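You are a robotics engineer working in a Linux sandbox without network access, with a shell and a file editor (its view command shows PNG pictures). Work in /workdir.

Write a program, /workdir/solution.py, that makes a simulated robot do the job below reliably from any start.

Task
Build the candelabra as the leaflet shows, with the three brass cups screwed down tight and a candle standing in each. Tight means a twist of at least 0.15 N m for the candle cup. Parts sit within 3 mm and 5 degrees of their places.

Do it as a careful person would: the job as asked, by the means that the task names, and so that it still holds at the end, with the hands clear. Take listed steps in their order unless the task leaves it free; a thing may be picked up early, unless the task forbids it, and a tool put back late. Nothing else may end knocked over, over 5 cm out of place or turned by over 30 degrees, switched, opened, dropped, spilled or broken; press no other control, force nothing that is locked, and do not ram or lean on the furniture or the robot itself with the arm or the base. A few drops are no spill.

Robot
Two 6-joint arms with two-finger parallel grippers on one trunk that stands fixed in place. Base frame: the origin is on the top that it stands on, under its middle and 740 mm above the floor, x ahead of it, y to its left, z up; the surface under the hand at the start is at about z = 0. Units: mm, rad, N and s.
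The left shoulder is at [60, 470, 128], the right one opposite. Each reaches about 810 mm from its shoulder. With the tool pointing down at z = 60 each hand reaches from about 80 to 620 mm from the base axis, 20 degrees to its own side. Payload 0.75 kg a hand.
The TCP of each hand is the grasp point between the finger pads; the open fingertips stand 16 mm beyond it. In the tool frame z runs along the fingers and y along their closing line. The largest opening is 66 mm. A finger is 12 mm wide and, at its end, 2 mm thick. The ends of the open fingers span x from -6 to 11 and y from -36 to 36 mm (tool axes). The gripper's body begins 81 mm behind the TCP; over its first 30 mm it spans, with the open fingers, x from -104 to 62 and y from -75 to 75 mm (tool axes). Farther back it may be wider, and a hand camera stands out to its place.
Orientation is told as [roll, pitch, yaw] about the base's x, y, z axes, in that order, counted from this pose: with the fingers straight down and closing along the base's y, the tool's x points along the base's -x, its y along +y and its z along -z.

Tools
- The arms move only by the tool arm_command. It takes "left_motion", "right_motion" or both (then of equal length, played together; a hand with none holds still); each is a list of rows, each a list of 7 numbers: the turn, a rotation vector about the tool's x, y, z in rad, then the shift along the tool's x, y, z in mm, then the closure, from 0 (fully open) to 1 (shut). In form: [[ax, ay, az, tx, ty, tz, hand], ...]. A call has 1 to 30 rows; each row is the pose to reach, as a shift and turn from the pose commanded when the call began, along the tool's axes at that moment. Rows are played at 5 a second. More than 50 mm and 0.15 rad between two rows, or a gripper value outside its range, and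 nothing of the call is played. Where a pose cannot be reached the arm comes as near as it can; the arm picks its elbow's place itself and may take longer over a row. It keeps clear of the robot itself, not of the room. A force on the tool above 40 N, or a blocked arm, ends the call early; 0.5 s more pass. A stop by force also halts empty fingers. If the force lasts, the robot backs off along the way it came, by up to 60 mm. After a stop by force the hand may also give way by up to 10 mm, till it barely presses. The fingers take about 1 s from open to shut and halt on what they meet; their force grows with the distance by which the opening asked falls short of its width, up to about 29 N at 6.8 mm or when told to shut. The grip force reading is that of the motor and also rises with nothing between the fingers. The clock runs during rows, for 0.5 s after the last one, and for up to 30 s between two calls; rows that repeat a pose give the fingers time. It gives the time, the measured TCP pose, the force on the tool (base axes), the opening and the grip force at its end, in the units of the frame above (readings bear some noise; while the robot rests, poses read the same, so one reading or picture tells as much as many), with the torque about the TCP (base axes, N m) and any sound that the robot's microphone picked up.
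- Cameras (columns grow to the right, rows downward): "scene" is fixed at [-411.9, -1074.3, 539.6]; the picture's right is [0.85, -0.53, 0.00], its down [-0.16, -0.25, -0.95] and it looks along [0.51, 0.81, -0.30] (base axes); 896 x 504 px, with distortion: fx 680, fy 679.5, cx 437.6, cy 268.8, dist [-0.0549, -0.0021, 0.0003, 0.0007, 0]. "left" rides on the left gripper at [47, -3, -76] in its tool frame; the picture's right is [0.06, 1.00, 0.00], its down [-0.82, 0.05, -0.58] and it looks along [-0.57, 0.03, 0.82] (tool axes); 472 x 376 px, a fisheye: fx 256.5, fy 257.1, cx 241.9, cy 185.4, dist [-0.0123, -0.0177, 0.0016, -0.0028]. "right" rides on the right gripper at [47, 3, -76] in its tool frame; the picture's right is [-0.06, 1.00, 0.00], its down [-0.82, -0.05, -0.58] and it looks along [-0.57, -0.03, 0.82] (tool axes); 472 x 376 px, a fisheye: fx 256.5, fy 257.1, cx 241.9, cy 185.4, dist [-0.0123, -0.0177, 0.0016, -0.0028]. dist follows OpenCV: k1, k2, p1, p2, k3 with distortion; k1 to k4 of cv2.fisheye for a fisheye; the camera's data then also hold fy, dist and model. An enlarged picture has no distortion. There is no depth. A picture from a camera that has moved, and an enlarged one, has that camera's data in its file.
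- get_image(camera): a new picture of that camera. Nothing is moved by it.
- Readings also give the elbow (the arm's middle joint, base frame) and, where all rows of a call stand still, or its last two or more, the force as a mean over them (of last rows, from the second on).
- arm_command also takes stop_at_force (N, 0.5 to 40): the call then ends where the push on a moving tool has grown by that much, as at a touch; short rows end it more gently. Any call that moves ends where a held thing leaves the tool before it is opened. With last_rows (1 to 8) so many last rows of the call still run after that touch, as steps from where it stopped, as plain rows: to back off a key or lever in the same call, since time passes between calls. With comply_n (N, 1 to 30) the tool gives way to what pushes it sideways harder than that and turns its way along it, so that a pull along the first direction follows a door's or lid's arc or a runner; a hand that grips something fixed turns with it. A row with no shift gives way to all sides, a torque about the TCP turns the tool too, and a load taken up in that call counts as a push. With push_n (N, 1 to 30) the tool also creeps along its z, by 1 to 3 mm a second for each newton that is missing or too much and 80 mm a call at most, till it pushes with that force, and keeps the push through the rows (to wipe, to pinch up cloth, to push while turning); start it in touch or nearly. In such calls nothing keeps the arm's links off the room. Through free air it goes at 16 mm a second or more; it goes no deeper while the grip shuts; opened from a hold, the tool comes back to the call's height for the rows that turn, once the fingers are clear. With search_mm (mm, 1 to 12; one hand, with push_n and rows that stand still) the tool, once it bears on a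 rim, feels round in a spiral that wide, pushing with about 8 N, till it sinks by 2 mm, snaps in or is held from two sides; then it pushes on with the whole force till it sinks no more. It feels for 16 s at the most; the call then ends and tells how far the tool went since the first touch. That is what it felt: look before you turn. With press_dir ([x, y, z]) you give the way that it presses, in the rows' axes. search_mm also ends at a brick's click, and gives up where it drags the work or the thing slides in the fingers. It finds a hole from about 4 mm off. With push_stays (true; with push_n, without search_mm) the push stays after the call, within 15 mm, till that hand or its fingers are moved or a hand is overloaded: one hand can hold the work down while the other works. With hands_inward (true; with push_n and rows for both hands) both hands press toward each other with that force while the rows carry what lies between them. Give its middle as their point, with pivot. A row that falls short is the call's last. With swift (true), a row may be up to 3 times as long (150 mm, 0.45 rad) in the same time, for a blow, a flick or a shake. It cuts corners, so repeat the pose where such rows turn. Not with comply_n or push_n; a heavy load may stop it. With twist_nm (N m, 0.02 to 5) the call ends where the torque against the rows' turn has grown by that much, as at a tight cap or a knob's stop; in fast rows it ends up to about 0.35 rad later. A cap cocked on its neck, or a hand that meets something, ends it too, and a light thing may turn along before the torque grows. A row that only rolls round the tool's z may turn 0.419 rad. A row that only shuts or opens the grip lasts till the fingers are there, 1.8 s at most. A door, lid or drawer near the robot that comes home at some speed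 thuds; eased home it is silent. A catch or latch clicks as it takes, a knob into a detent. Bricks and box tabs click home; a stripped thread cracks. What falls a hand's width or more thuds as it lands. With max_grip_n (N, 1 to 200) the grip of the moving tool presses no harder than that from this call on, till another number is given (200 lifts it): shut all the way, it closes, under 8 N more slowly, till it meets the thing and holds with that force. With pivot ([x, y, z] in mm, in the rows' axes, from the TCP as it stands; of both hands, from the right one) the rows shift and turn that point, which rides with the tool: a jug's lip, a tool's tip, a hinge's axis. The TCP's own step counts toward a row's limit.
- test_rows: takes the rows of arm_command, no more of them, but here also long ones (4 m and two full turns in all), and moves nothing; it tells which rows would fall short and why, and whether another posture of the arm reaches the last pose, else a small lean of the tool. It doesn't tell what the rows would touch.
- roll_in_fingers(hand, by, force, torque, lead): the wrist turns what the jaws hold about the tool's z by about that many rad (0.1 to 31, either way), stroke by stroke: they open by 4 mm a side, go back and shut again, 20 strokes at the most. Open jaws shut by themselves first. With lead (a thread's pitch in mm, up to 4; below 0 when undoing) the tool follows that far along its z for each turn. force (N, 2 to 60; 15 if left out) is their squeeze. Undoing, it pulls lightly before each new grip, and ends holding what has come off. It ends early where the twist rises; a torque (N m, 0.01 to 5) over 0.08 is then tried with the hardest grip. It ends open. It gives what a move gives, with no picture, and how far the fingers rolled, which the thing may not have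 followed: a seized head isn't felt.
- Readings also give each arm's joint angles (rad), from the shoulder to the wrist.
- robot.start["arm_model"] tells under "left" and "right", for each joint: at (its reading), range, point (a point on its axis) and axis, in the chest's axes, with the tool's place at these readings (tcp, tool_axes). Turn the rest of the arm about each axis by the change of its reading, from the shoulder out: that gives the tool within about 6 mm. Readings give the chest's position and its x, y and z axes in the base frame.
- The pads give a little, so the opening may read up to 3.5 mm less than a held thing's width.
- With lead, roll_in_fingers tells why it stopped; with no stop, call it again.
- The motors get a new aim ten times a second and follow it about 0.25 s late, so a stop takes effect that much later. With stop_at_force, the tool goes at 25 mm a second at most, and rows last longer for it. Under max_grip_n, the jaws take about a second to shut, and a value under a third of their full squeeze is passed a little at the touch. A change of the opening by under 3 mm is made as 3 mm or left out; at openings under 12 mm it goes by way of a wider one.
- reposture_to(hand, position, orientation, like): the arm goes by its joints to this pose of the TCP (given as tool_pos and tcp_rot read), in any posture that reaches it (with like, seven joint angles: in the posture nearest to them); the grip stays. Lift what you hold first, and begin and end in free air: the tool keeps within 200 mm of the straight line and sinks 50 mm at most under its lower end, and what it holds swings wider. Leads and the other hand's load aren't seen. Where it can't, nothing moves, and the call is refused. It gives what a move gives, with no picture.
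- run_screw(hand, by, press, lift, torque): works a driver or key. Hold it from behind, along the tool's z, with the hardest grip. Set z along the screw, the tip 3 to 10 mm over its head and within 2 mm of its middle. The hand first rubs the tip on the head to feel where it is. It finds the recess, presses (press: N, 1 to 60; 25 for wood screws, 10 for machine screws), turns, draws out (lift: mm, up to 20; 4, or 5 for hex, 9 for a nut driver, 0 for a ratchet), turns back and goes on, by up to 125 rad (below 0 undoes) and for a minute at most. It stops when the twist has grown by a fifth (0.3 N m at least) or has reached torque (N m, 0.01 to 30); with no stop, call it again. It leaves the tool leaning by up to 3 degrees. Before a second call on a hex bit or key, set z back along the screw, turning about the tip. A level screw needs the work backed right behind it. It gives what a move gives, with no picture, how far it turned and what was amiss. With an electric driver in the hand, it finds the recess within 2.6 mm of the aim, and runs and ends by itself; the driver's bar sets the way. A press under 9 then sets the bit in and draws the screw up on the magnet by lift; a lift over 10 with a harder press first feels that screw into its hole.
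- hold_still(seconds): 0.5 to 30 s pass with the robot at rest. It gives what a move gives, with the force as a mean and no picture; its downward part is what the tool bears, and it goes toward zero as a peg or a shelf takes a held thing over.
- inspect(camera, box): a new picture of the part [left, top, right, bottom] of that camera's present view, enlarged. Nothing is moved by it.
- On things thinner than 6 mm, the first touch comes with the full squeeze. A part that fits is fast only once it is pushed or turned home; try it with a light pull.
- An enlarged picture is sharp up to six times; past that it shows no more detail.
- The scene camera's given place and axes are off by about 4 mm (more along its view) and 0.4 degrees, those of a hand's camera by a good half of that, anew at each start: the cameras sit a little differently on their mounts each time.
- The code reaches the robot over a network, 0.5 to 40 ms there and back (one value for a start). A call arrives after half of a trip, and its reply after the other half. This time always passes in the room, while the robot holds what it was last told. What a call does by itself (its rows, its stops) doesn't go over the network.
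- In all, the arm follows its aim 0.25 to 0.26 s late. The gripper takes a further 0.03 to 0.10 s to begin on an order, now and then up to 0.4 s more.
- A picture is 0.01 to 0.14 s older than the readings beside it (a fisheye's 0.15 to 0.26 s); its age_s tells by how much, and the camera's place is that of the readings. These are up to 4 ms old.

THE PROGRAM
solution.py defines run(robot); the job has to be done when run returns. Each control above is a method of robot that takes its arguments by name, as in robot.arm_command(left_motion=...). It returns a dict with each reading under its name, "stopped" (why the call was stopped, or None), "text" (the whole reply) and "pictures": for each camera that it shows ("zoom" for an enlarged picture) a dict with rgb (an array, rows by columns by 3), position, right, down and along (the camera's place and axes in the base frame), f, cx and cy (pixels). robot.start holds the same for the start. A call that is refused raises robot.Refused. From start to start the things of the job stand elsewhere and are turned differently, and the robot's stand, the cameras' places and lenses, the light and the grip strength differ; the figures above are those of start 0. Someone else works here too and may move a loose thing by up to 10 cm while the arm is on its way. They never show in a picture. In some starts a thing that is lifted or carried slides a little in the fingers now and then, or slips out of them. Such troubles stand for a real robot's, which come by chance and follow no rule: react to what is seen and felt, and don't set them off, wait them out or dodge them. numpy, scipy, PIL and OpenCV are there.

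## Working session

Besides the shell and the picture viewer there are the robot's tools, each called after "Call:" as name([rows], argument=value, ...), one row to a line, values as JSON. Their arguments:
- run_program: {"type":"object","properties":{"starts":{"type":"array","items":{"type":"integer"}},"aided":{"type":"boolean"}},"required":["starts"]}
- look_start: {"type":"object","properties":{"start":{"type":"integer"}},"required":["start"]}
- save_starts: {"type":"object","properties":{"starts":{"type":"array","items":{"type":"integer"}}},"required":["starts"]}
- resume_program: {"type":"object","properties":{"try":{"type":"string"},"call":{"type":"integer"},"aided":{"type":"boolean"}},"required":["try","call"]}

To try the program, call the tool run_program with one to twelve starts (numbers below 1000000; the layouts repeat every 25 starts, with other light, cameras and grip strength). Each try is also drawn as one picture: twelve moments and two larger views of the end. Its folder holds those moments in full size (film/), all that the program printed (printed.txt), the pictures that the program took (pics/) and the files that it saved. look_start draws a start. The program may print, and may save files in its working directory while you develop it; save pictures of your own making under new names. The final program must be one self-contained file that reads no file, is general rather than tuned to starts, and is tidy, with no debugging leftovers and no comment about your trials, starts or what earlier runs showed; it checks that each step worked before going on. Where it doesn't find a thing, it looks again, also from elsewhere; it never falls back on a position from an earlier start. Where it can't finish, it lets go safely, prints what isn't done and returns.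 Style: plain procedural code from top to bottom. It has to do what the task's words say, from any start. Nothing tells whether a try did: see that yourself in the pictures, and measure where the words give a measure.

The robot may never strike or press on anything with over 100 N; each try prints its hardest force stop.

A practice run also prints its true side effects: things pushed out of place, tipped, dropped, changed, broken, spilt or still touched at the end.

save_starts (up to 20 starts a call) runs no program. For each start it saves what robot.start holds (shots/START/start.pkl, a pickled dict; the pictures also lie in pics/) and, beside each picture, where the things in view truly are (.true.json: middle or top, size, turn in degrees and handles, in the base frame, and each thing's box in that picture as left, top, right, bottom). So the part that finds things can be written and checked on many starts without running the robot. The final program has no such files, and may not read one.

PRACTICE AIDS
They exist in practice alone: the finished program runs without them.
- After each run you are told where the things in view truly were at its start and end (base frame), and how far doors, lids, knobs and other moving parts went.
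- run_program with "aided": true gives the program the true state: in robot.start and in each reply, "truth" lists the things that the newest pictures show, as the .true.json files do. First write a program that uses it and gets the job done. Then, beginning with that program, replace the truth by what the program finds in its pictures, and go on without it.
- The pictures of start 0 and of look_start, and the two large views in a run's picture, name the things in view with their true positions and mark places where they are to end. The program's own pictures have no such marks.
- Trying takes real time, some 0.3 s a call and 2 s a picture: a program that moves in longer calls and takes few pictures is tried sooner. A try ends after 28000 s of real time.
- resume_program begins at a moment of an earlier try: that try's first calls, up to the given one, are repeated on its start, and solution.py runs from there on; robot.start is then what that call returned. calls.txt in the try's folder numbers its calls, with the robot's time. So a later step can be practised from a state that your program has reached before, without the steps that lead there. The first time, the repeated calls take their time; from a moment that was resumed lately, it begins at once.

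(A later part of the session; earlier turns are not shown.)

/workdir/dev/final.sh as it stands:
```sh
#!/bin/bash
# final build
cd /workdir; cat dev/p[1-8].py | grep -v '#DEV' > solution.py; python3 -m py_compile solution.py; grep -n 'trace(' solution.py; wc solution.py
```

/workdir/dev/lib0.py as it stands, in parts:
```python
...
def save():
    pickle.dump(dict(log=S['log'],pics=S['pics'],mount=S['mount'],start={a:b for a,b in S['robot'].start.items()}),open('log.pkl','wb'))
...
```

Call:
resume_program(try="046_start44", call=388, aided=true)

```text
start 44: the program ran to its end; ended at 717 s after 191 calls; force stops 0; side effects: cand cup is still touched; picture: runs/050_start44/film.png
truly, at the start (base frame, mm): candelabra foot middle [224.0, 141.0, 83.0], turned -126.0 degrees; china stem middle [195.0, -200.0, 50.0], turned 180.0 degrees; brass collar middle [214.0, -325.0, 19.0], turned 169.0 degrees; brass arm middle [270.0, -260.0, 42.0], turned -90.0 degrees; drip pan middle [198.0, 485.0, 19.0], turned 180.0 degrees; dinner candle middle [365.0, -235.0, 78.0], turned 180.0 degrees; drip pan middle [222.0, 383.0, 19.0], turned 178.0 degrees; dinner candle middle [365.0, -295.0, 78.0], turned 180.0 degrees; drip pan middle [198.0, 315.0, 19.0], turned 180.0 degrees; dinner candle middle [365.0, -355.0, 78.0], turned 180.0 degrees; candle cup middle [282.0, 485.0, 30.0], turned 180.0 degrees; candle cup middle [282.0, 400.0, 30.0], turned 180.0 degrees; candle cup middle [282.0, 315.0, 30.0], turned 180.0 degrees; leaflet middle [484.0, 345.0, 133.0], turned -105.0 degrees
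truly, at the end (base frame, mm): candelabra foot middle [253.0, 40.0, 83.0], turned 158.0 degrees; china stem middle [254.0, 40.0, 71.0], turned -126.0 degrees; brass collar middle [253.0, 40.0, 116.0], turned -83.0 degrees; brass arm middle [254.0, 40.0, 125.0], turned 18.0 degrees; drip pan middle [340.0, 67.0, 143.0], turned 48.0 degrees; dinner candle middle [365.0, -235.0, 78.0], turned 180.0 degrees; drip pan middle [167.0, 12.0, 143.0], turned 140.0 degrees; dinner candle middle [365.0, -295.0, 78.0], turned 180.0 degrees; drip pan middle [254.0, 39.0, 159.0], turned 10.0 degrees; dinner candle middle [365.0, -355.0, 78.0], turned 180.0 degrees; candle cup middle [282.0, 485.0, 30.0], turned 180.0 degrees; candle cup middle [168.0, 13.0, 164.0], turned -75.0 degrees; candle cup middle [253.0, 40.0, 176.0], turned -61.0 degrees
DONE
```

```bash
cd /workdir; for r in $(ls -d runs/* | tail -2); do echo $r; grep -A22 SPUN $r/log.txt | grep -v home | cut -c1-170 | head -12; grep 'arm yaw' $r/log.txt; done; cp dev/final_v3.py solution.py
```

```text
runs/049_start105
[561] SPUN
[564]  see#28 l foot ok q0.84 s0 sh0.9 mv[ 0.5 -0.6 -0.6][0. 0. 0.] d251 err[-10.   -2.8   0. ] true[275.0, 46.0, 83.0] tilt0/0 yaw-81.0
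[564]  see#29 l arm ok q0.75 s2 sh0.7 mv[ 0.4 -0.6 -0.1][  0.  -13.6  19.4] d135 err[-10.4  -2.1  -0.5] true[276.0, 46.0, 125.0] tilt0/0 yaw-157.0
[564]  see#30 l cup ok q0.91 s3 sh1.0 mv[-0.5 -0.5 -1.8][-0.2  0.1  0.1] d98 err[-9.1 -3.5  0.4] true[275.0, 46.0, 176.0] tilt0/0 yaw-162.0
[564] placed cup [0.6 0.2 0.5] [0.2 0.1] True
arm yaw 22.6334859362338
[567] grip cup q0 cost 2.9 0.0
[568] way 28 3 [24, 39]
[576]  see#31 l cup ok q0.89 s1 sh1.0 mv[ 0.9  0.1 -1.1][0.1 0.1 0. ] d154 err[-9.5 -3.4  2.1] true[282.0, 400.0, 30.0] tilt0/0 yaw180.0
[578]  see#32 l cup ok q0.88 s1 sh1.0 mv[ 0.4 -0.5  0.1][0.1 0.  0. ] d124 err[-9.8 -3.3  2.5] true[282.0, 400.0, 30.0] tilt0/0 yaw180.0
[580]  see#33 l cup ok q0.88 s1 sh1.0 mv[ 0.1 -0.6  0.6][0. 0. 0.] d98 err[-9.7 -3.3  2.3] true[282.0, 400.0, 30.0] tilt0/0 yaw180.0
[582] gap 28.5 28.9
arm yaw 22.6334859362338
runs/050_start44
[678] SPUN
[680]  see#34 l foot ok q0.82 s1 sh0.9 mv[ 0.1 -1.9 -1.4][0. 0. 0.] d250 err[13.4  1.7  0. ] true[253.0, 40.0, 83.0] tilt0/0 yaw158.0
[680]  see#35 l arm ok q0.78 s3 sh1.0 mv[ 0.3 -0.9 -0.1][  0.  -14.1  20. ] d133 err[14.   2.3 -0.2] true[254.0, 40.0, 125.0] tilt0/0 yaw18.0
[680]  see#36 l cup ok q0.92 s3 sh1.0 mv[-0.5 -0.3 -1.9][-0.1  0.2  0.1] d96 err[15.7  0.7  0.4] true[253.0, 40.0, 176.0] tilt0/0 yaw-61.0
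[680] placed cup [0.1 0.6 0.7] [-0.1  0.2] True
arm yaw -161.78849184974257
[684] grip cup q0 cost 2.7 0.0
[685] way 28 3 [24, 39]
[691]  see#37 l cup ok q0.87 s4 sh1.0 mv[ 0.5 -0.2 -2.2][0.1 0.  0. ] d152 err[10.8  1.9  1.3] true[282.0, 400.0, 30.0] tilt0/0 yaw180.0
[694]  see#38 l cup ok q0.89 s2 sh1.0 mv[ 0.2 -0.1 -1.1][ 0. -0. -0.] d122 err[10.7  2.1  1.4] true[282.0, 400.0, 30.0] tilt0/0 yaw180.0
[696]  see#39 l cup ok q0.89 s1 sh1.0 mv[-0.1 -0.5 -0.2][ 0.1 -0.1 -0. ] d96 err[10.6  2.2  1.6] true[282.0, 400.0, 30.0] tilt0/0 yaw180.0
[698] gap 29.0 32.7
arm yaw -161.78849184974257
```

```bash
cd /workdir; bash dev/final.sh; cp solution.py dev/final_v4.py; mkdir -p dev/v4; cp dev/p[1-8].py dev/v4/; diff dev/final_v2.py solution.py; python3 -m pyflakes solution.py 2>&1 | head; awk 'length>150' solution.py | wc -l; ls runs | sed 's/.*start//' | sort -n | uniq | tr '\n' ' '
```

```text
637:    samples = resample(np.zeros(6)) if np.trace(cov[:3, :3]) < 15 ** 2 else sample(picture, thing, centre - axes @ point, axes)
1117:        if any(np.linalg.norm(place - other) < 12 and np.trace(axes.T @ turned) > 2.8 for other, turned in checked):
 1984 12940 96017 solution.py
347a348,351
> def strangers(thing):
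>     return [other for other in things if not part_of(other, thing)]
> 
> 
624,625c628,637
<     others = solids(hand['camera'], [other for other in things if other is not thing])
<     samples = sample(picture, thing, centre - axes @ point, axes, others if np.trace(cov[:3, :3]) < 15 ** 2 else ())
---
>     others, riders = solids(hand['camera'], strangers(thing)), solids(thing, [other for other in things if part_of(other['on'], thing)])
> 
>     def resample(move):
>         turned = turn(move[3:]) @ axes
>         place = centre + move[:3] - turned @ point
>         moved = [(shape, place + turned @ origin, turned @ own) for shape, origin, own in riders]
>         points, normal, kind = sample(picture, thing, place, turned, others + moved)
>         return (points - centre - move[:3]) @ turn(move[3:]) + centre, normal, kind
> 
>     samples = resample(np.zeros(6)) if np.trace(cov[:3, :3]) < 15 ** 2 else sample(picture, thing, centre - axes @ point, axes)
635,639d646
<     def resample(move):
<         turned = turn(move[3:]) @ axes
<         points, normal, kind = sample(picture, thing, centre + move[:3] - turned @ point, turned, others)
<         return (points - centre - move[:3]) @ turn(move[3:]) + centre, normal, kind
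< 
1053,1056d1059
< def strangers(thing):
<     return [other for other in things if not part_of(other, thing)]
< 
< 
1716,1717c1719,1720
<     """Looks how far a part that was let go is off its seat, and notes whether it is fitted; a cup is once its thread has caught."""
<     play = 0.025 if thing['kind'] == 'candle' else 0.008
---
>     """Looks how far a part that was let go is off its seat; it is fitted if it stands there upright, a cup once its thread has caught."""
>     play = 0.05 if thing['kind'] == 'candle' else 0.008
1726c1729
<     thing['fitted'] = bool(off < (5.8 if thing['kind'] == 'cup' else 2.8))
---
>     thing['fitted'] = bool(off < (5.8 if thing['kind'] == 'cup' else 2.8) and np.linalg.norm(thing['axes'][:2, 2]) < 0.05)
1748,1749c1751
<     done = send(hand, [(place + axes[:, 2] * PITCH * a / (2 * np.pi), axes @ about_z(a)) for a in angles], **options)
<     return done
---
>     return send(hand, [(place + axes[:, 2] * PITCH * a / (2 * np.pi), axes @ about_z(a)) for a in angles], **options)
1781c1783
<     """Screws on a cup stroke by stroke, pressing lightly so that the thread does not lift the candelabra."""
---
>     """Screws on a cup stroke by stroke, pressing lightly so that the thread does not lift the candelabra; the twist may turn it."""
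1797a1800,1801
>         if torques[-1] and host['kind'] == 'foot':
>             loosen(host, [0, 0, 0, 0, 0, 0.2])
python3.13: No module named pyflakes
0
0 1 2 3 4 5 6 7 8 9 10 11 12 13 15 17 21 22 25 27 30 31 33 34 36 38 39 41 42 43 44 45 46 47 48 49 50 51 53 56 58 59 100 101 102 103 104 105 107 110 111 112 113 114 115 116 117 118 119 120 121 122 123 124 
```

Call:
run_program(starts=[125,126,127,128,129,130,131,133,134,141,144,145])

```text
start 125: the program ran to its end; ended at 1146 s after 958 calls; force stops 0; side effects: none; picture: runs/051_start125/film.png
truly, at the start (base frame, mm): candelabra foot middle [242.0, 92.0, 83.0], turned -114.0 degrees; china stem middle [195.0, -250.0, 50.0], turned 180.0 degrees; brass collar middle [204.0, -384.0, 19.0], turned -177.0 degrees; brass arm middle [270.0, -310.0, 42.0], turned -90.0 degrees; drip pan middle [219.0, 449.0, 19.0], turned -179.0 degrees; dinner candle middle [365.0, -285.0, 78.0], turned 180.0 degrees; drip pan middle [224.0, 374.0, 19.0], turned 176.0 degrees; dinner candle middle [365.0, -345.0, 78.0], turned 180.0 degrees; drip pan middle [215.0, 304.0, 19.0], turned 178.0 degrees; dinner candle middle [365.0, -405.0, 78.0], turned 180.0 degrees; candle cup middle [282.0, 435.0, 30.0], turned 180.0 degrees; candle cup middle [282.0, 350.0, 30.0], turned 180.0 degrees; candle cup middle [282.0, 265.0, 30.0], turned 180.0 degrees; leaflet middle [441.0, 364.0, 133.0], turned -90.0 degrees
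truly, at the end (base frame, mm): candelabra foot middle [261.0, 47.0, 83.0], turned -105.0 degrees; china stem middle [261.0, 47.0, 72.0], turned -128.0 degrees; brass collar middle [261.0, 47.0, 116.0], turned -19.0 degrees; brass arm middle [261.0, 47.0, 125.0], turned 27.0 degrees; drip pan middle [341.0, 88.0, 143.0], turned 41.0 degrees; dinner candle middle [341.0, 88.0, 227.0], turned -52.0 degrees; drip pan middle [182.0, 6.0, 143.0], turned 29.0 degrees; dinner candle middle [261.0, 47.0, 243.0], turned -65.0 degrees; drip pan middle [261.0, 47.0, 159.0], turned 107.0 degrees; dinner candle middle [181.0, 6.0, 227.0], turned -26.0 degrees; candle cup middle [341.0, 88.0, 160.0], turned -175.0 degrees; candle cup middle [181.0, 6.0, 160.0], turned 163.0 degrees; candle cup middle [261.0, 47.0, 176.0], turned -98.0 degrees; leaflet middle [441.0, 364.0, 133.0], turned -90.0 degrees
The candelabra is built.

start 126: the program ran to its end; ended at 1172 s after 1024 calls; force stops 0; side effects: none; picture: runs/051_start126/film.png
truly, at the start (base frame, mm): candelabra foot middle [298.0, 180.0, 83.0], turned -75.0 degrees; china stem middle [245.0, -200.0, 50.0], turned 180.0 degrees; brass collar middle [261.0, -255.0, 19.0], turned -178.0 degrees; brass arm middle [320.0, -260.0, 42.0], turned -90.0 degrees; drip pan middle [269.0, 472.0, 19.0], turned -174.0 degrees; dinner candle middle [415.0, -235.0, 78.0], turned 180.0 degrees; drip pan middle [248.0, 400.0, 19.0], turned 180.0 degrees; dinner candle middle [415.0, -295.0, 78.0], turned 180.0 degrees; drip pan middle [248.0, 315.0, 19.0], turned 180.0 degrees; dinner candle middle [415.0, -355.0, 78.0], turned 180.0 degrees; candle cup middle [332.0, 485.0, 30.0], turned 180.0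 degrees; candle cup middle [332.0, 400.0, 30.0], turned 180.0 degrees; candle cup middle [332.0, 315.0, 30.0], turned 180.0 degrees; leaflet middle [571.0, 378.0, 133.0], turned -109.0 degrees
truly, at the end (base frame, mm): candelabra foot middle [265.0, 40.0, 83.0], turned -78.0 degrees; china stem middle [264.0, 40.0, 72.0], turned 148.0 degrees; brass collar middle [264.0, 40.0, 116.0], turned -66.0 degrees; brass arm middle [264.0, 41.0, 125.0], turned -157.0 degrees; drip pan middle [181.0, 5.0, 143.0], turned -127.0 degrees; dinner candle middle [347.0, 75.0, 227.0], turned -52.0 degrees; drip pan middle [347.0, 75.0, 143.0], turned -154.0 degrees; dinner candle middle [265.0, 41.0, 243.0], turned -52.0 degrees; drip pan middle [264.0, 41.0, 159.0], turned 129.0 degrees; dinner candle middle [181.0, 5.0, 227.0], turned 154.0 degrees; candle cup middle [181.0, 5.0, 160.0], turned -180.0 degrees; candle cup middle [347.0, 76.0, 160.0], turned 157.0 degrees; candle cup middle [265.0, 40.0, 176.0], turned -71.0 degrees; leaflet middle [571.0, 378.0, 133.0], turned -109.0 degrees; jar medallion middle [210.0, 700.0, 16.0], turned -90.0 degrees
The candelabra is built.

start 127: the program ran to its end; ended at 1152 s after 978 calls; force stops 0; side effects: none; picture: runs/051_start127/film.png
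truly, at the start (base frame, mm): candelabra foot middle [281.0, 79.0, 83.0], turned -75.0 degrees; china stem middle [245.0, -250.0, 50.0], turned 180.0 degrees; brass collar middle [267.0, -345.0, 19.0], turned -164.0 degrees; brass arm middle [320.0, -310.0, 42.0], turned -90.0 degrees; drip pan middle [248.0, 435.0, 19.0], turned 180.0 degrees; dinner candle middle [415.0, -285.0, 78.0], turned 180.0 degrees; drip pan middle [248.0, 350.0, 19.0], turned 180.0 degrees; dinner candle middle [415.0, -345.0, 78.0], turned 180.0 degrees; drip pan middle [275.0, 271.0, 19.0], turned -178.0 degrees; dinner candle middle [415.0, -405.0, 78.0], turned 180.0 degrees; candle cup middle [332.0, 435.0, 30.0], turned 180.0 degrees; candle cup middle [332.0, 350.0, 30.0], turned 180.0 degrees; candle cup middle [332.0, 265.0, 30.0], turned 180.0 degrees; leaflet middle [662.0, 374.0, 133.0], turned -89.0 degrees
truly, at the end (base frame, mm): candelabra foot middle [252.0, 42.0, 83.0], turned -85.0 degrees; china stem middle [252.0, 42.0, 72.0], turned -101.0 degrees; brass collar middle [252.0, 42.0, 116.0], turned -153.0 degrees; brass arm middle [252.0, 42.0, 125.0], turned 29.0 degrees; drip pan middle [330.0, 85.0, 143.0], turned -5.0 degrees; dinner candle middle [331.0, 85.0, 227.0], turned -62.0 degrees; drip pan middle [172.0, -2.0, 143.0], turned -38.0 degrees; dinner candle middle [251.0, 42.0, 243.0], turned -37.0 degrees; drip pan middle [252.0, 42.0, 159.0], turned 48.0 degrees; dinner candle middle [173.0, -1.0, 227.0], turned -26.0 degrees; candle cup middle [331.0, 85.0, 160.0], turned -158.0 degrees; candle cup middle [172.0, -1.0, 160.0], turned -130.0 degrees; candle cup middle [252.0, 42.0, 176.0], turned -126.0 degrees; jar medallion middle [210.0, 650.0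, 16.0], turned -90.0 degrees; brass bridge middle [120.0, 650.0, 24.0], turned -90.0 degrees
The candelabra is built.

start 128: the program ran to its end; ended at 1192 s after 1012 calls; force stops 0; side effects: none; picture: runs/051_start128/film.png
truly, at the start (base frame, mm): candelabra foot middle [268.0, 102.0, 83.0], turned -89.0 degrees; china stem middle [245.0, -250.0, 50.0], turned 180.0 degrees; brass collar middle [264.0, -322.0, 19.0], turned 175.0 degrees; brass arm middle [320.0, -310.0, 42.0], turned -90.0 degrees; drip pan middle [248.0, 435.0, 19.0], turned 180.0 degrees; dinner candle middle [415.0, -285.0, 78.0], turned 180.0 degrees; drip pan middle [248.0, 350.0, 19.0], turned 180.0 degrees; dinner candle middle [415.0, -345.0, 78.0], turned 180.0 degrees; drip pan middle [248.0, 265.0, 19.0], turned 180.0 degrees; dinner candle middle [415.0, -405.0, 78.0], turned 180.0 degrees; candle cup middle [332.0, 435.0, 30.0], turned 180.0 degrees; candle cup middle [332.0, 350.0, 30.0], turned 180.0 degrees; candle cup middle [332.0, 265.0, 30.0], turned 180.0 degrees; leaflet middle [588.0, 347.0, 133.0], turned -75.0 degrees
truly, at the end (base frame, mm): candelabra foot middle [258.0, 37.0, 83.0], turned -107.0 degrees; china stem middle [258.0, 37.0, 72.0], turned 151.0 degrees; brass collar middle [258.0, 37.0, 116.0], turned -98.0 degrees; brass arm middle [258.0, 37.0, 125.0], turned 16.0 degrees; drip pan middle [344.0, 61.0, 143.0], turned 176.0 degrees; dinner candle middle [344.0, 62.0, 227.0], turned -49.0 degrees; drip pan middle [171.0, 11.0, 143.0], turned -156.0 degrees; dinner candle middle [258.0, 37.0, 243.0], turned -51.0 degrees; drip pan middle [258.0, 36.0, 159.0], turned 163.0 degrees; dinner candle middle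 [171.0, 11.0, 227.0], turned 155.0 degrees; candle cup middle [344.0, 62.0, 160.0], turned -162.0 degrees; candle cup middle [171.0, 11.0, 160.0], turned -166.0 degrees; candle cup middle [258.0, 37.0, 176.0], turned -153.0 degrees; leaflet middle [588.0, 347.0, 133.0], turned -75.0 degrees; jar medallion middle [210.0, 650.0, 16.0], turned -90.0 degrees
Setback: the collar slipped out of the fingers
The candelabra is built.

start 129: the program ran to its end; ended at 1142 s after 968 calls; force stops 0; side effects: none; picture: runs/051_start129/film.png
truly, at the start (base frame, mm): candelabra foot middle [238.0, 123.0, 83.0], turned -95.0 degrees; china stem middle [195.0, -200.0, 50.0], turned 180.0 degrees; brass collar middle [217.0, -344.0, 19.0], turned 179.0 degrees; brass arm middle [270.0, -260.0, 42.0], turned -90.0 degrees; drip pan middle [223.0, 482.0, 19.0], turned 175.0 degrees; dinner candle middle [365.0, -235.0, 78.0], turned -180.0 degrees; drip pan middle [198.0, 400.0, 19.0], turned -180.0 degrees; dinner candle middle [365.0, -295.0, 78.0], turned -180.0 degrees; drip pan middle [198.0, 315.0, 19.0], turned -180.0 degrees; dinner candle middle [365.0, -355.0, 78.0], turned -180.0 degrees; candle cup middle [282.0, 485.0, 30.0], turned 180.0 degrees; candle cup middle [282.0, 400.0, 30.0], turned 180.0 degrees; candle cup middle [282.0, 315.0, 30.0], turned 180.0 degrees; leaflet middle [444.0, 337.0, 133.0], turned -93.0 degrees
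truly, at the end (base frame, mm): candelabra foot middle [251.0, 38.0, 83.0], turned -86.0 degrees; china stem middle [250.0, 38.0, 72.0], turned -133.0 degrees; brass collar middle [251.0, 38.0, 116.0], turned -44.0 degrees; brass arm middle [251.0, 38.0, 125.0], turned -156.0 degrees; drip pan middle [168.0, 0.0, 143.0], turned 149.0 degrees; dinner candle middle [333.0, 74.0, 227.0], turned -66.0 degrees; drip pan middle [332.0, 74.0, 143.0], turned 87.0 degrees; dinner candle middle [251.0, 38.0, 243.0], turned -66.0 degrees; drip pan middle [251.0, 37.0, 159.0], turned -100.0 degrees; dinner candle middle [168.0, 1.0, 227.0], turned -40.0 degrees; candle cup middle [169.0, 1.0, 160.0], turned 151.0 degrees; candle cup middle [333.0, 74.0, 160.0], turned -99.0 degrees; candle cup middle [251.0, 38.0, 176.0], turned -87.0 degrees; leaflet middle [444.0, 337.0, 133.0], turned -93.0 degrees
The candelabra is built.

start 130: the program ran to its end; ended at 1134 s after 984 calls; force stops 0; side effects: none; picture: runs/051_start130/film.png
truly, at the start (base frame, mm): candelabra foot middle [242.0, 139.0, 83.0], turned -84.0 degrees; china stem middle [195.0, -200.0, 50.0], turned 180.0 degrees; brass collar middle [193.0, -282.0, 19.0], turned 178.0 degrees; brass arm middle [270.0, -260.0, 42.0], turned -90.0 degrees; drip pan middle [198.0, 485.0, 19.0], turned 180.0 degrees; dinner candle middle [365.0, -235.0, 78.0], turned 180.0 degrees; drip pan middle [198.0, 400.0, 19.0], turned 180.0 degrees; dinner candle middle [365.0, -295.0, 78.0], turned 180.0 degrees; drip pan middle [198.0, 315.0, 19.0], turned 180.0 degrees; dinner candle middle [365.0, -355.0, 78.0], turned 180.0 degrees; candle cup middle [282.0, 485.0, 30.0], turned 180.0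 degrees; candle cup middle [282.0, 400.0, 30.0], turned 180.0 degrees; candle cup middle [282.0, 315.0, 30.0], turned 180.0 degrees; leaflet middle [510.0, 407.0, 133.0], turned -91.0 degrees
truly, at the end (base frame, mm): candelabra foot middle [272.0, 49.0, 83.0], turned -99.0 degrees; china stem middle [273.0, 49.0, 72.0], turned 68.0 degrees; brass collar middle [272.0, 49.0, 116.0], turned -96.0 degrees; brass arm middle [272.0, 49.0, 125.0], turned -152.0 degrees; drip pan middle [193.0, 7.0, 143.0], turned -139.0 degrees; dinner candle middle [351.0, 91.0, 227.0], turned -64.0 degrees; drip pan middle [351.0, 91.0, 143.0], turned 118.0 degrees; dinner candle middle [272.0, 50.0, 243.0], turned -68.0 degrees; drip pan middle [272.0, 49.0, 159.0], turned 105.0 degrees; dinner candle middle [192.0, 7.0, 227.0], turned 153.0 degrees; candle cup middle [192.0, 7.0, 160.0], turned 145.0 degrees; candle cup middle [351.0, 91.0, 160.0], turned -101.0 degrees; candle cup middle [272.0, 49.0, 176.0], turned -135.0 degrees; leaflet middle [510.0, 407.0, 133.0], turned -91.0 degrees; jar medallion middle [160.0, 700.0, 16.0], turned -90.0 degrees
Setback: the foot is not where it was expected
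The candelabra is built.

start 131: the program ran to its end; ended at 1258 s after 1113 calls; force stops 0; side effects: none; picture: runs/051_start131/film.png
truly, at the start (base frame, mm): candelabra foot middle [246.0, 92.0, 83.0], turned -109.0 degrees; china stem middle [245.0, -250.0, 50.0], turned 180.0 degrees; brass collar middle [275.0, -328.0, 19.0], turned 174.0 degrees; brass arm middle [320.0, -310.0, 42.0], turned -90.0 degrees; drip pan middle [248.0, 435.0, 19.0], turned 180.0 degrees; dinner candle middle [415.0, -285.0, 78.0], turned 180.0 degrees; drip pan middle [248.0, 350.0, 19.0], turned 180.0 degrees; dinner candle middle [415.0, -345.0, 78.0], turned 180.0 degrees; drip pan middle [273.0, 266.0, 19.0], turned -178.0 degrees; dinner candle middle [415.0, -405.0, 78.0], turned 180.0 degrees; candle cup middle [332.0, 435.0, 30.0], turned 180.0 degrees; candle cup middle [332.0, 350.0, 30.0], turned 180.0 degrees; candle cup middle [332.0, 265.0, 30.0], turned 180.0 degrees; leaflet middle [655.0, 305.0, 133.0], turned -93.0 degrees
truly, at the end (base frame, mm): candelabra foot middle [265.0, 41.0, 83.0], turned -102.0 degrees; china stem middle [265.0, 41.0, 72.0], turned -97.0 degrees; brass collar middle [265.0, 41.0, 116.0], turned -135.0 degrees; brass arm middle [265.0, 42.0, 125.0], turned 23.0 degrees; drip pan middle [348.0, 77.0, 143.0], turned -113.0 degrees; dinner candle middle [348.0, 78.0, 227.0], turned -64.0 degrees; drip pan middle [182.0, 7.0, 143.0], turned 126.0 degrees; dinner candle middle [264.0, 42.0, 243.0], turned -38.0 degrees; drip pan middle [264.0, 41.0, 159.0], turned 79.0 degrees; dinner candle middle [182.0, 6.0, 227.0], turned -27.0 degrees; candle cup middle [347.0, 77.0, 160.0], turned -144.0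 degrees; candle cup middle [182.0, 7.0, 160.0], turned -150.0 degrees; candle cup middle [265.0, 41.0, 176.0], turned -142.0 degrees; jar medallion middle [210.0, 650.0, 16.0], turned -90.0 degrees
The candelabra is built.

start 133: the program ran to its end; ended at 1122 s after 1001 calls; force stops 0; side effects: none; picture: runs/051_start133/film.png
truly, at the start (base frame, mm): candelabra foot middle [314.0, 151.0, 83.0], turned -119.0 degrees; china stem middle [245.0, -200.0, 50.0], turned 180.0 degrees; brass collar middle [267.0, -316.0, 19.0], turned -174.0 degrees; brass arm middle [320.0, -260.0, 42.0], turned -90.0 degrees; drip pan middle [270.0, 472.0, 19.0], turned 179.0 degrees; dinner candle middle [415.0, -235.0, 78.0], turned 180.0 degrees; drip pan middle [272.0, 384.0, 19.0], turned -175.0 degrees; dinner candle middle [415.0, -295.0, 78.0], turned 180.0 degrees; drip pan middle [248.0, 315.0, 19.0], turned 180.0 degrees; dinner candle middle [415.0, -355.0, 78.0], turned 180.0 degrees; candle cup middle [332.0, 485.0, 30.0], turned 180.0 degrees; candle cup middle [332.0, 400.0, 30.0], turned 180.0 degrees; candle cup middle [332.0, 315.0, 30.0], turned 180.0 degrees; leaflet middle [617.0, 386.0, 133.0], turned -100.0 degrees
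truly, at the end (base frame, mm): candelabra foot middle [273.0, 55.0, 83.0], turned -135.0 degrees; china stem middle [274.0, 55.0, 72.0], turned 87.0 degrees; brass collar middle [274.0, 55.0, 116.0], turned -88.0 degrees; brass arm middle [273.0, 55.0, 125.0], turned 25.0 degrees; drip pan middle [356.0, 93.0, 143.0], turned 108.0 degrees; dinner candle middle [355.0, 93.0, 227.0], turned -63.0 degrees; drip pan middle [192.0, 17.0, 143.0], turned 157.0 degrees; dinner candle middle [273.0, 54.0, 243.0], turned -52.0 degrees; drip pan middle [274.0, 55.0, 159.0], turned -104.0 degrees; dinner candle middle [192.0, 18.0, 227.0], turned 153.0 degrees; candle cup middle [355.0, 93.0, 160.0], turned 178.0 degrees; candle cup middle [192.0, 17.0, 160.0], turned 160.0 degrees; candle cup middle [273.0, 55.0, 176.0], turned -171.0 degrees; leaflet middle [617.0, 386.0, 133.0], turned -100.0 degrees; jar medallion middle [210.0, 700.0, 16.0], turned -90.0 degrees
The candelabra is built.

start 134: the program ran to its end; ended at 1111 s after 972 calls; force stops 0; side effects: none; picture: runs/051_start134/film.png
truly, at the start (base frame, mm): candelabra foot middle [276.0, 135.0, 83.0], turned -90.0 degrees; china stem middle [245.0, -250.0, 50.0], turned 180.0 degrees; brass collar middle [258.0, -346.0, 19.0], turned 178.0 degrees; brass arm middle [320.0, -310.0, 42.0], turned -90.0 degrees; drip pan middle [248.0, 435.0, 19.0], turned 180.0 degrees; dinner candle middle [415.0, -285.0, 78.0], turned 180.0 degrees; drip pan middle [248.0, 350.0, 19.0], turned 180.0 degrees; dinner candle middle [415.0, -345.0, 78.0], turned 180.0 degrees; drip pan middle [273.0, 259.0, 19.0], turned 175.0 degrees; dinner candle middle [415.0, -405.0, 78.0], turned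 180.0 degrees; candle cup middle [332.0, 435.0, 30.0], turned 180.0 degrees; candle cup middle [332.0, 350.0, 30.0], turned 180.0 degrees; candle cup middle [332.0, 265.0, 30.0], turned 180.0 degrees; leaflet middle [622.0, 244.0, 133.0], turned -86.0 degrees
truly, at the end (base frame, mm): candelabra foot middle [260.0, 50.0, 83.0], turned -112.0 degrees; china stem middle [261.0, 50.0, 72.0], turned 98.0 degrees; brass collar middle [260.0, 50.0, 116.0], turned 173.0 degrees; brass arm middle [260.0, 50.0, 125.0], turned 20.0 degrees; drip pan middle [345.0, 80.0, 143.0], turned 2.0 degrees; dinner candle middle [345.0, 81.0, 227.0], turned -64.0 degrees; drip pan middle [175.0, 18.0, 143.0], turned 13.0 degrees; dinner candle middle [260.0, 50.0, 243.0], turned -52.0 degrees; drip pan middle [261.0, 49.0, 159.0], turned 75.0 degrees; dinner candle middle [176.0, 19.0, 227.0], turned 154.0 degrees; candle cup middle [345.0, 81.0, 160.0], turned -167.0 degrees; candle cup middle [176.0, 19.0, 160.0], turned -138.0 degrees; candle cup middle [260.0, 50.0, 176.0], turned -133.0 degrees; jar medallion middle [210.0, 650.0, 16.0], turned -90.0 degrees
The candelabra is built.

start 141: the program ran to its end; ended at 1148 s after 968 calls; force stops 0; side effects: none; picture: runs/051_start141/film.png
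truly, at the start (base frame, mm): candelabra foot middle [192.0, 183.0, 83.0], turned -103.0 degrees; china stem middle [195.0, -200.0, 50.0], turned 180.0 degrees; brass collar middle [197.0, -263.0, 19.0], turned 161.0 degrees; brass arm middle [270.0, -260.0, 42.0], turned -90.0 degrees; drip pan middle [198.0, 485.0, 19.0], turned 180.0 degrees; dinner candle middle [365.0, -235.0, 78.0], turned 180.0 degrees; drip pan middle [198.0, 400.0, 19.0], turned 180.0 degrees; dinner candle middle [365.0, -295.0, 78.0], turned 180.0 degrees; drip pan middle [198.0, 313.0, 19.0], turned 179.0 degrees; dinner candle middle [365.0, -355.0, 78.0], turned 180.0 degrees; candle cup middle [282.0, 485.0, 30.0], turned 180.0 degrees; candle cup middle [282.0, 400.0, 30.0], turned 180.0 degrees; candle cup middle [282.0, 315.0, 30.0], turned 180.0 degrees; leaflet middle [475.0, 351.0, 133.0], turned -103.0 degrees
truly, at the end (base frame, mm): candelabra foot middle [258.0, 34.0, 83.0], turned -82.0 degrees; china stem middle [258.0, 33.0, 72.0], turned 101.0 degrees; brass collar middle [258.0, 34.0, 116.0], turned -80.0 degrees; brass arm middle [258.0, 34.0, 125.0], turned -160.0 degrees; drip pan middle [173.0, 3.0, 143.0], turned 29.0 degrees; dinner candle middle [342.0, 65.0, 227.0], turned -67.0 degrees; drip pan middle [342.0, 64.0, 143.0], turned 78.0 degrees; dinner candle middle [258.0, 34.0, 243.0], turned -52.0 degrees; drip pan middle [258.0, 34.0, 159.0], turned 50.0 degrees; dinner candle middle [174.0, 3.0, 227.0], turned 153.0 degrees; candle cup middle [174.0, 3.0, 160.0], turned 137.0 degrees; candle cup middle [343.0, 65.0, 160.0], turned -119.0 degrees; candle cup middle [258.0, 34.0, 176.0], turned -43.0 degrees; leaflet middle [475.0, 351.0, 133.0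], turned -103.0 degrees
Setback: the hand does not get to the pan
The candelabra is built.

start 144: the program ran to its end; ended at 536 s after 413 calls; force stops 9, the hardest at 40 N; side effects: cand cup is still touched; picture: runs/051_start144/film.png
truly, at the start (base frame, mm): candelabra foot middle [224.0, 141.0, 83.0], turned -126.0 degrees; china stem middle [195.0, -200.0, 50.0], turned 180.0 degrees; brass collar middle [214.0, -325.0, 19.0], turned 169.0 degrees; brass arm middle [270.0, -260.0, 42.0], turned -90.0 degrees; drip pan middle [198.0, 485.0, 19.0], turned 180.0 degrees; dinner candle middle [365.0, -235.0, 78.0], turned 180.0 degrees; drip pan middle [222.0, 383.0, 19.0], turned 178.0 degrees; dinner candle middle [365.0, -295.0, 78.0], turned 180.0 degrees; drip pan middle [198.0, 315.0, 19.0], turned 180.0 degrees; dinner candle middle [365.0, -355.0, 78.0], turned 180.0 degrees; candle cup middle [282.0, 485.0, 30.0], turned 180.0 degrees; candle cup middle [282.0, 400.0, 30.0], turned 180.0 degrees; candle cup middle [282.0, 315.0, 30.0], turned 180.0 degrees; leaflet middle [484.0, 345.0, 133.0], turned -105.0 degrees
truly, at the end (base frame, mm): candelabra foot middle [241.0, 32.0, 85.0], turned -34.0 degrees; china stem middle [241.0, 32.0, 73.0], turned -10.0 degrees; brass collar middle [241.0, 32.0, 118.0], turned 51.0 degrees; brass arm middle [242.0, 32.0, 127.0], turned 140.0 degrees; drip pan middle [175.0, 90.0, 147.0], turned 170.0 degrees; dinner candle middle [365.0, -235.0, 78.0], turned 180.0 degrees; drip pan middle [311.0, -26.0, 144.0], turned -155.0 degrees; dinner candle middle [365.0, -295.0, 78.0], turned 180.0 degrees; drip pan middle [244.0, 33.0, 161.0], turned -86.0 degrees; dinner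 candle middle [365.0, -355.0, 78.0], turned 180.0 degrees; candle cup middle [282.0, 485.0, 30.0], turned 180.0 degrees; candle cup middle [282.0, 400.0, 30.0], turned 180.0 degrees; candle cup middle [244.0, 33.0, 181.0], turned 90.0 degrees; leaflet middle [484.0, 345.0, 133.0], turned -105.0 degrees
Setback: the pan is not where it was expected
Setback: the hand does not get to the pan
Setback: the thread of the cup does not catch
Setback: the way was blocked
Setback: the way was blocked
Setback: the way was blocked
Setback: the way was blocked
Setback: the way was blocked
Setback: the way was blocked
Stopped: the cup could not be fitted
Setback: the way was blocked
Setback: the way was blocked
Setback: the way was blocked
Not done, as these parts are not fitted: cup, cup, cup, candle, candle, candle

start 145: the program ran to its end; ended at 1118 s after 952 calls; force stops 0; side effects: none; picture: runs/051_start145/film.png
truly, at the start (base frame, mm): candelabra foot middle [209.0, 135.0, 83.0], turned -84.0 degrees; china stem middle [195.0, -200.0, 50.0], turned 180.0 degrees; brass collar middle [225.0, -299.0, 19.0], turned 174.0 degrees; brass arm middle [270.0, -260.0, 42.0], turned -90.0 degrees; drip pan middle [221.0, 469.0, 19.0], turned -175.0 degrees; dinner candle middle [365.0, -235.0, 78.0], turned 180.0 degrees; drip pan middle [198.0, 400.0, 19.0], turned 180.0 degrees; dinner candle middle [365.0, -295.0, 78.0], turned 180.0 degrees; drip pan middle [198.0, 315.0, 19.0], turned 180.0 degrees; dinner candle middle [365.0, -355.0, 78.0], turned 180.0 degrees; candle cup middle [282.0, 485.0, 30.0], turned 180.0 degrees; candle cup middle [282.0, 400.0, 30.0], turned 180.0 degrees; candle cup middle [282.0, 315.0, 30.0], turned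 180.0 degrees; leaflet middle [540.0, 376.0, 133.0], turned -108.0 degrees
truly, at the end (base frame, mm): candelabra foot middle [262.0, 43.0, 83.0], turned -49.0 degrees; china stem middle [262.0, 42.0, 72.0], turned 85.0 degrees; brass collar middle [262.0, 43.0, 116.0], turned -91.0 degrees; brass arm middle [262.0, 43.0, 125.0], turned -156.0 degrees; drip pan middle [180.0, 6.0, 143.0], turned 131.0 degrees; dinner candle middle [344.0, 80.0, 227.0], turned -79.0 degrees; drip pan middle [344.0, 80.0, 143.0], turned 69.0 degrees; dinner candle middle [261.0, 43.0, 243.0], turned -67.0 degrees; drip pan middle [262.0, 42.0, 159.0], turned 69.0 degrees; dinner candle middle [179.0, 6.0, 227.0], turned 153.0 degrees; candle cup middle [179.0, 6.0, 160.0], turned 146.0 degrees; candle cup middle [344.0, 80.0, 160.0], turned -103.0 degrees; candle cup middle [262.0, 43.0, 176.0], turned -179.0 degrees; leaflet middle [540.0, 376.0, 133.0], turned -108.0 degrees; jar medallion middle [160.0, 700.0, 16.0], turned -90.0 degrees
The candelabra is built.
```

View /workdir/runs/051_start144/film.png

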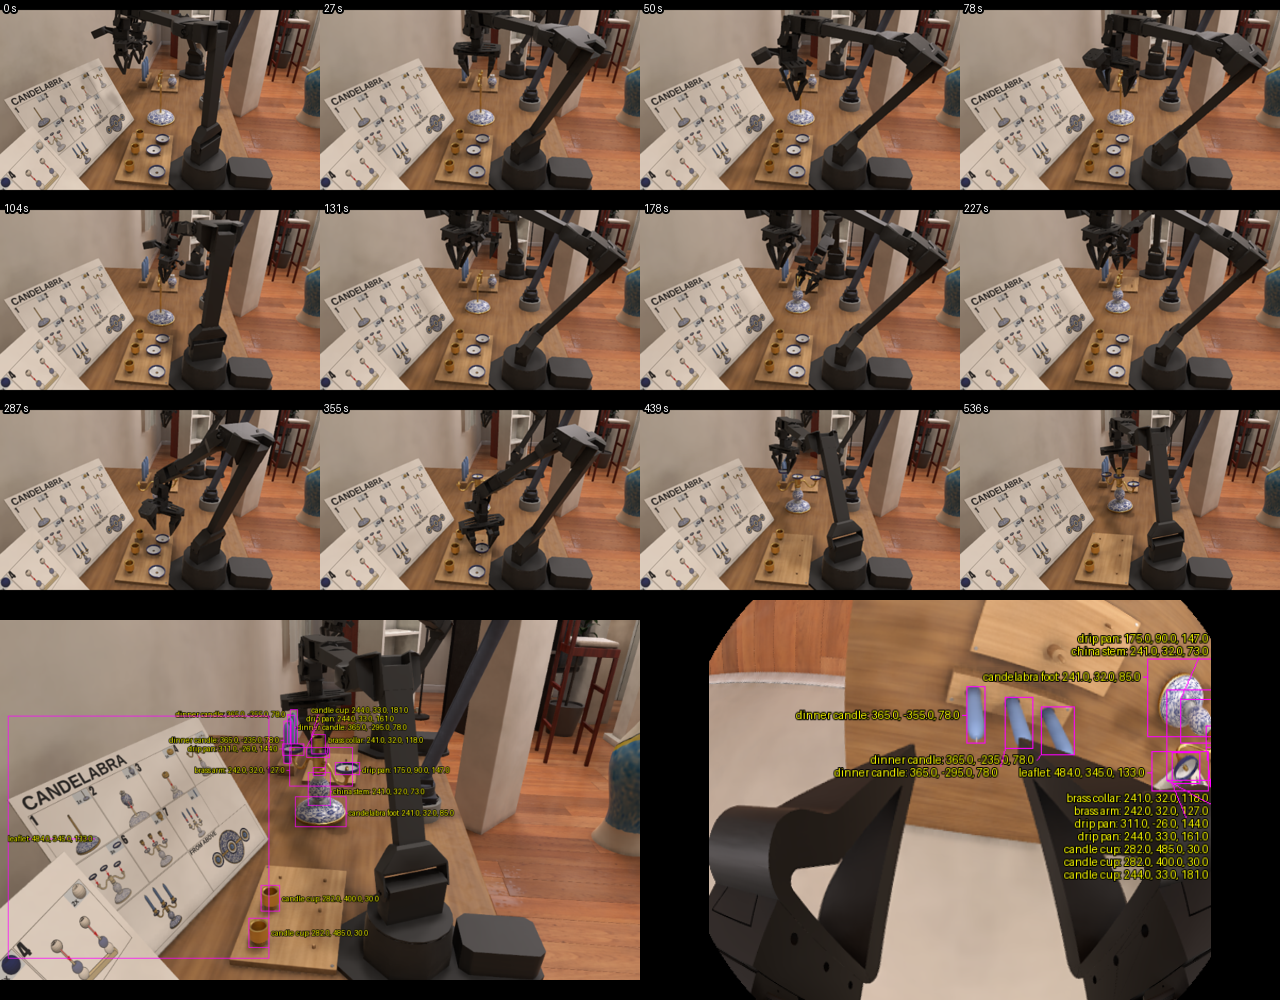

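```bash
cd /workdir; cmp solution.py dev/final_v4.py && echo v4; tail -75 runs/051_start144/calls.txt | awk '{printf "%s:%s:%s ", $1,$2,substr($4,1,3)}'; cat > dev/pm.py <<'EOF'
import glob,sys
sys.path.insert(0,'/workdir/dev')
from PIL import Image, ImageDraw
run,a,b=sys.argv[1],int(sys.argv[2]),int(sys.argv[3])
fs=sorted(glob.glob(f'/workdir/runs/{run}/pics/*_zoom.png'),key=lambda f:int(f.split('/')[-1].split('_')[0]))
calls=[l.split() for l in open(f'/workdir/runs/{run}/calls.txt')]
ins=[int(c[0]) for c in calls if c[3]=='inspect']
sel=[(n,f) for n,f in zip(ins,fs) if a<=n<=b]
w=int(sys.argv[4]) if len(sys.argv)>4 else 250
cols=1500//w
M=Image.new('RGB',(w*cols,w*((len(sel)+cols-1)//cols)))
for k,(n,f) in enumerate(sel):
    im=Image.open(f).convert('RGB'); im.thumbnail((w,w),Image.LANCZOS)
    M.paste(im,((k%cols)*w,(k//cols)*w)); ImageDraw.Draw(M).text(((k%cols)*w+3,(k//cols)*w+3),f'call {n}',fill=(0,255,0))
M.save('/tmp/pm.png')
EOF
python3 dev/pm.py 051_start144 355 413 250
```

```text
v4
339:430.4:arm 340:430.9:ins 341:436.1:arm 342:439.4:arm 343:439.9:ins 344:440.1:ins 345:440.3:ins 346:440.4:ins 347:442.3:arm 348:442.7:ins 349:442.8:ins 350:444.0:arm 351:445.0:arm 352:446.5:arm 353:446.9:ins 354:447.1:ins 355:448.4:arm 356:448.9:ins 357:449.1:ins 358:450.3:arm 359:451.6:arm 360:453.3:arm 361:453.8:ins 362:454.0:ins 363:454.2:ins 364:455.9:arm 365:460.6:arm 366:462.7:arm 367:463.2:ins 368:464.9:arm 369:465.4:ins 370:467.2:arm 371:467.7:ins 372:469.5:arm 373:469.9:ins 374:472.2:arm 375:472.6:ins 376:476.9:arm 377:477.4:ins 378:477.6:ins 379:477.8:ins 380:477.9:ins 381:479.4:arm 382:479.8:ins 383:480.0:ins 384:481.9:arm 385:482.4:ins 386:482.5:ins 387:483.7:arm 388:484.4:arm 389:485.8:arm 390:486.2:ins 391:486.4:ins 392:492.3:arm 393:496.4:arm 394:497.3:arm 395:497.8:ins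 396:497.9:ins 397:498.1:ins 398:499.9:arm 399:502.1:arm 400:503.9:arm 401:505.9:arm 402:507.5:arm 403:509.2:arm 404:510.7:arm 405:512.5:arm 406:514.0:arm 407:515.6:arm 408:517.1:arm 409:518.7:arm 410:524.0:arm 411:529.5:arm 412:535.3:arm 413:536.2:arm 
```

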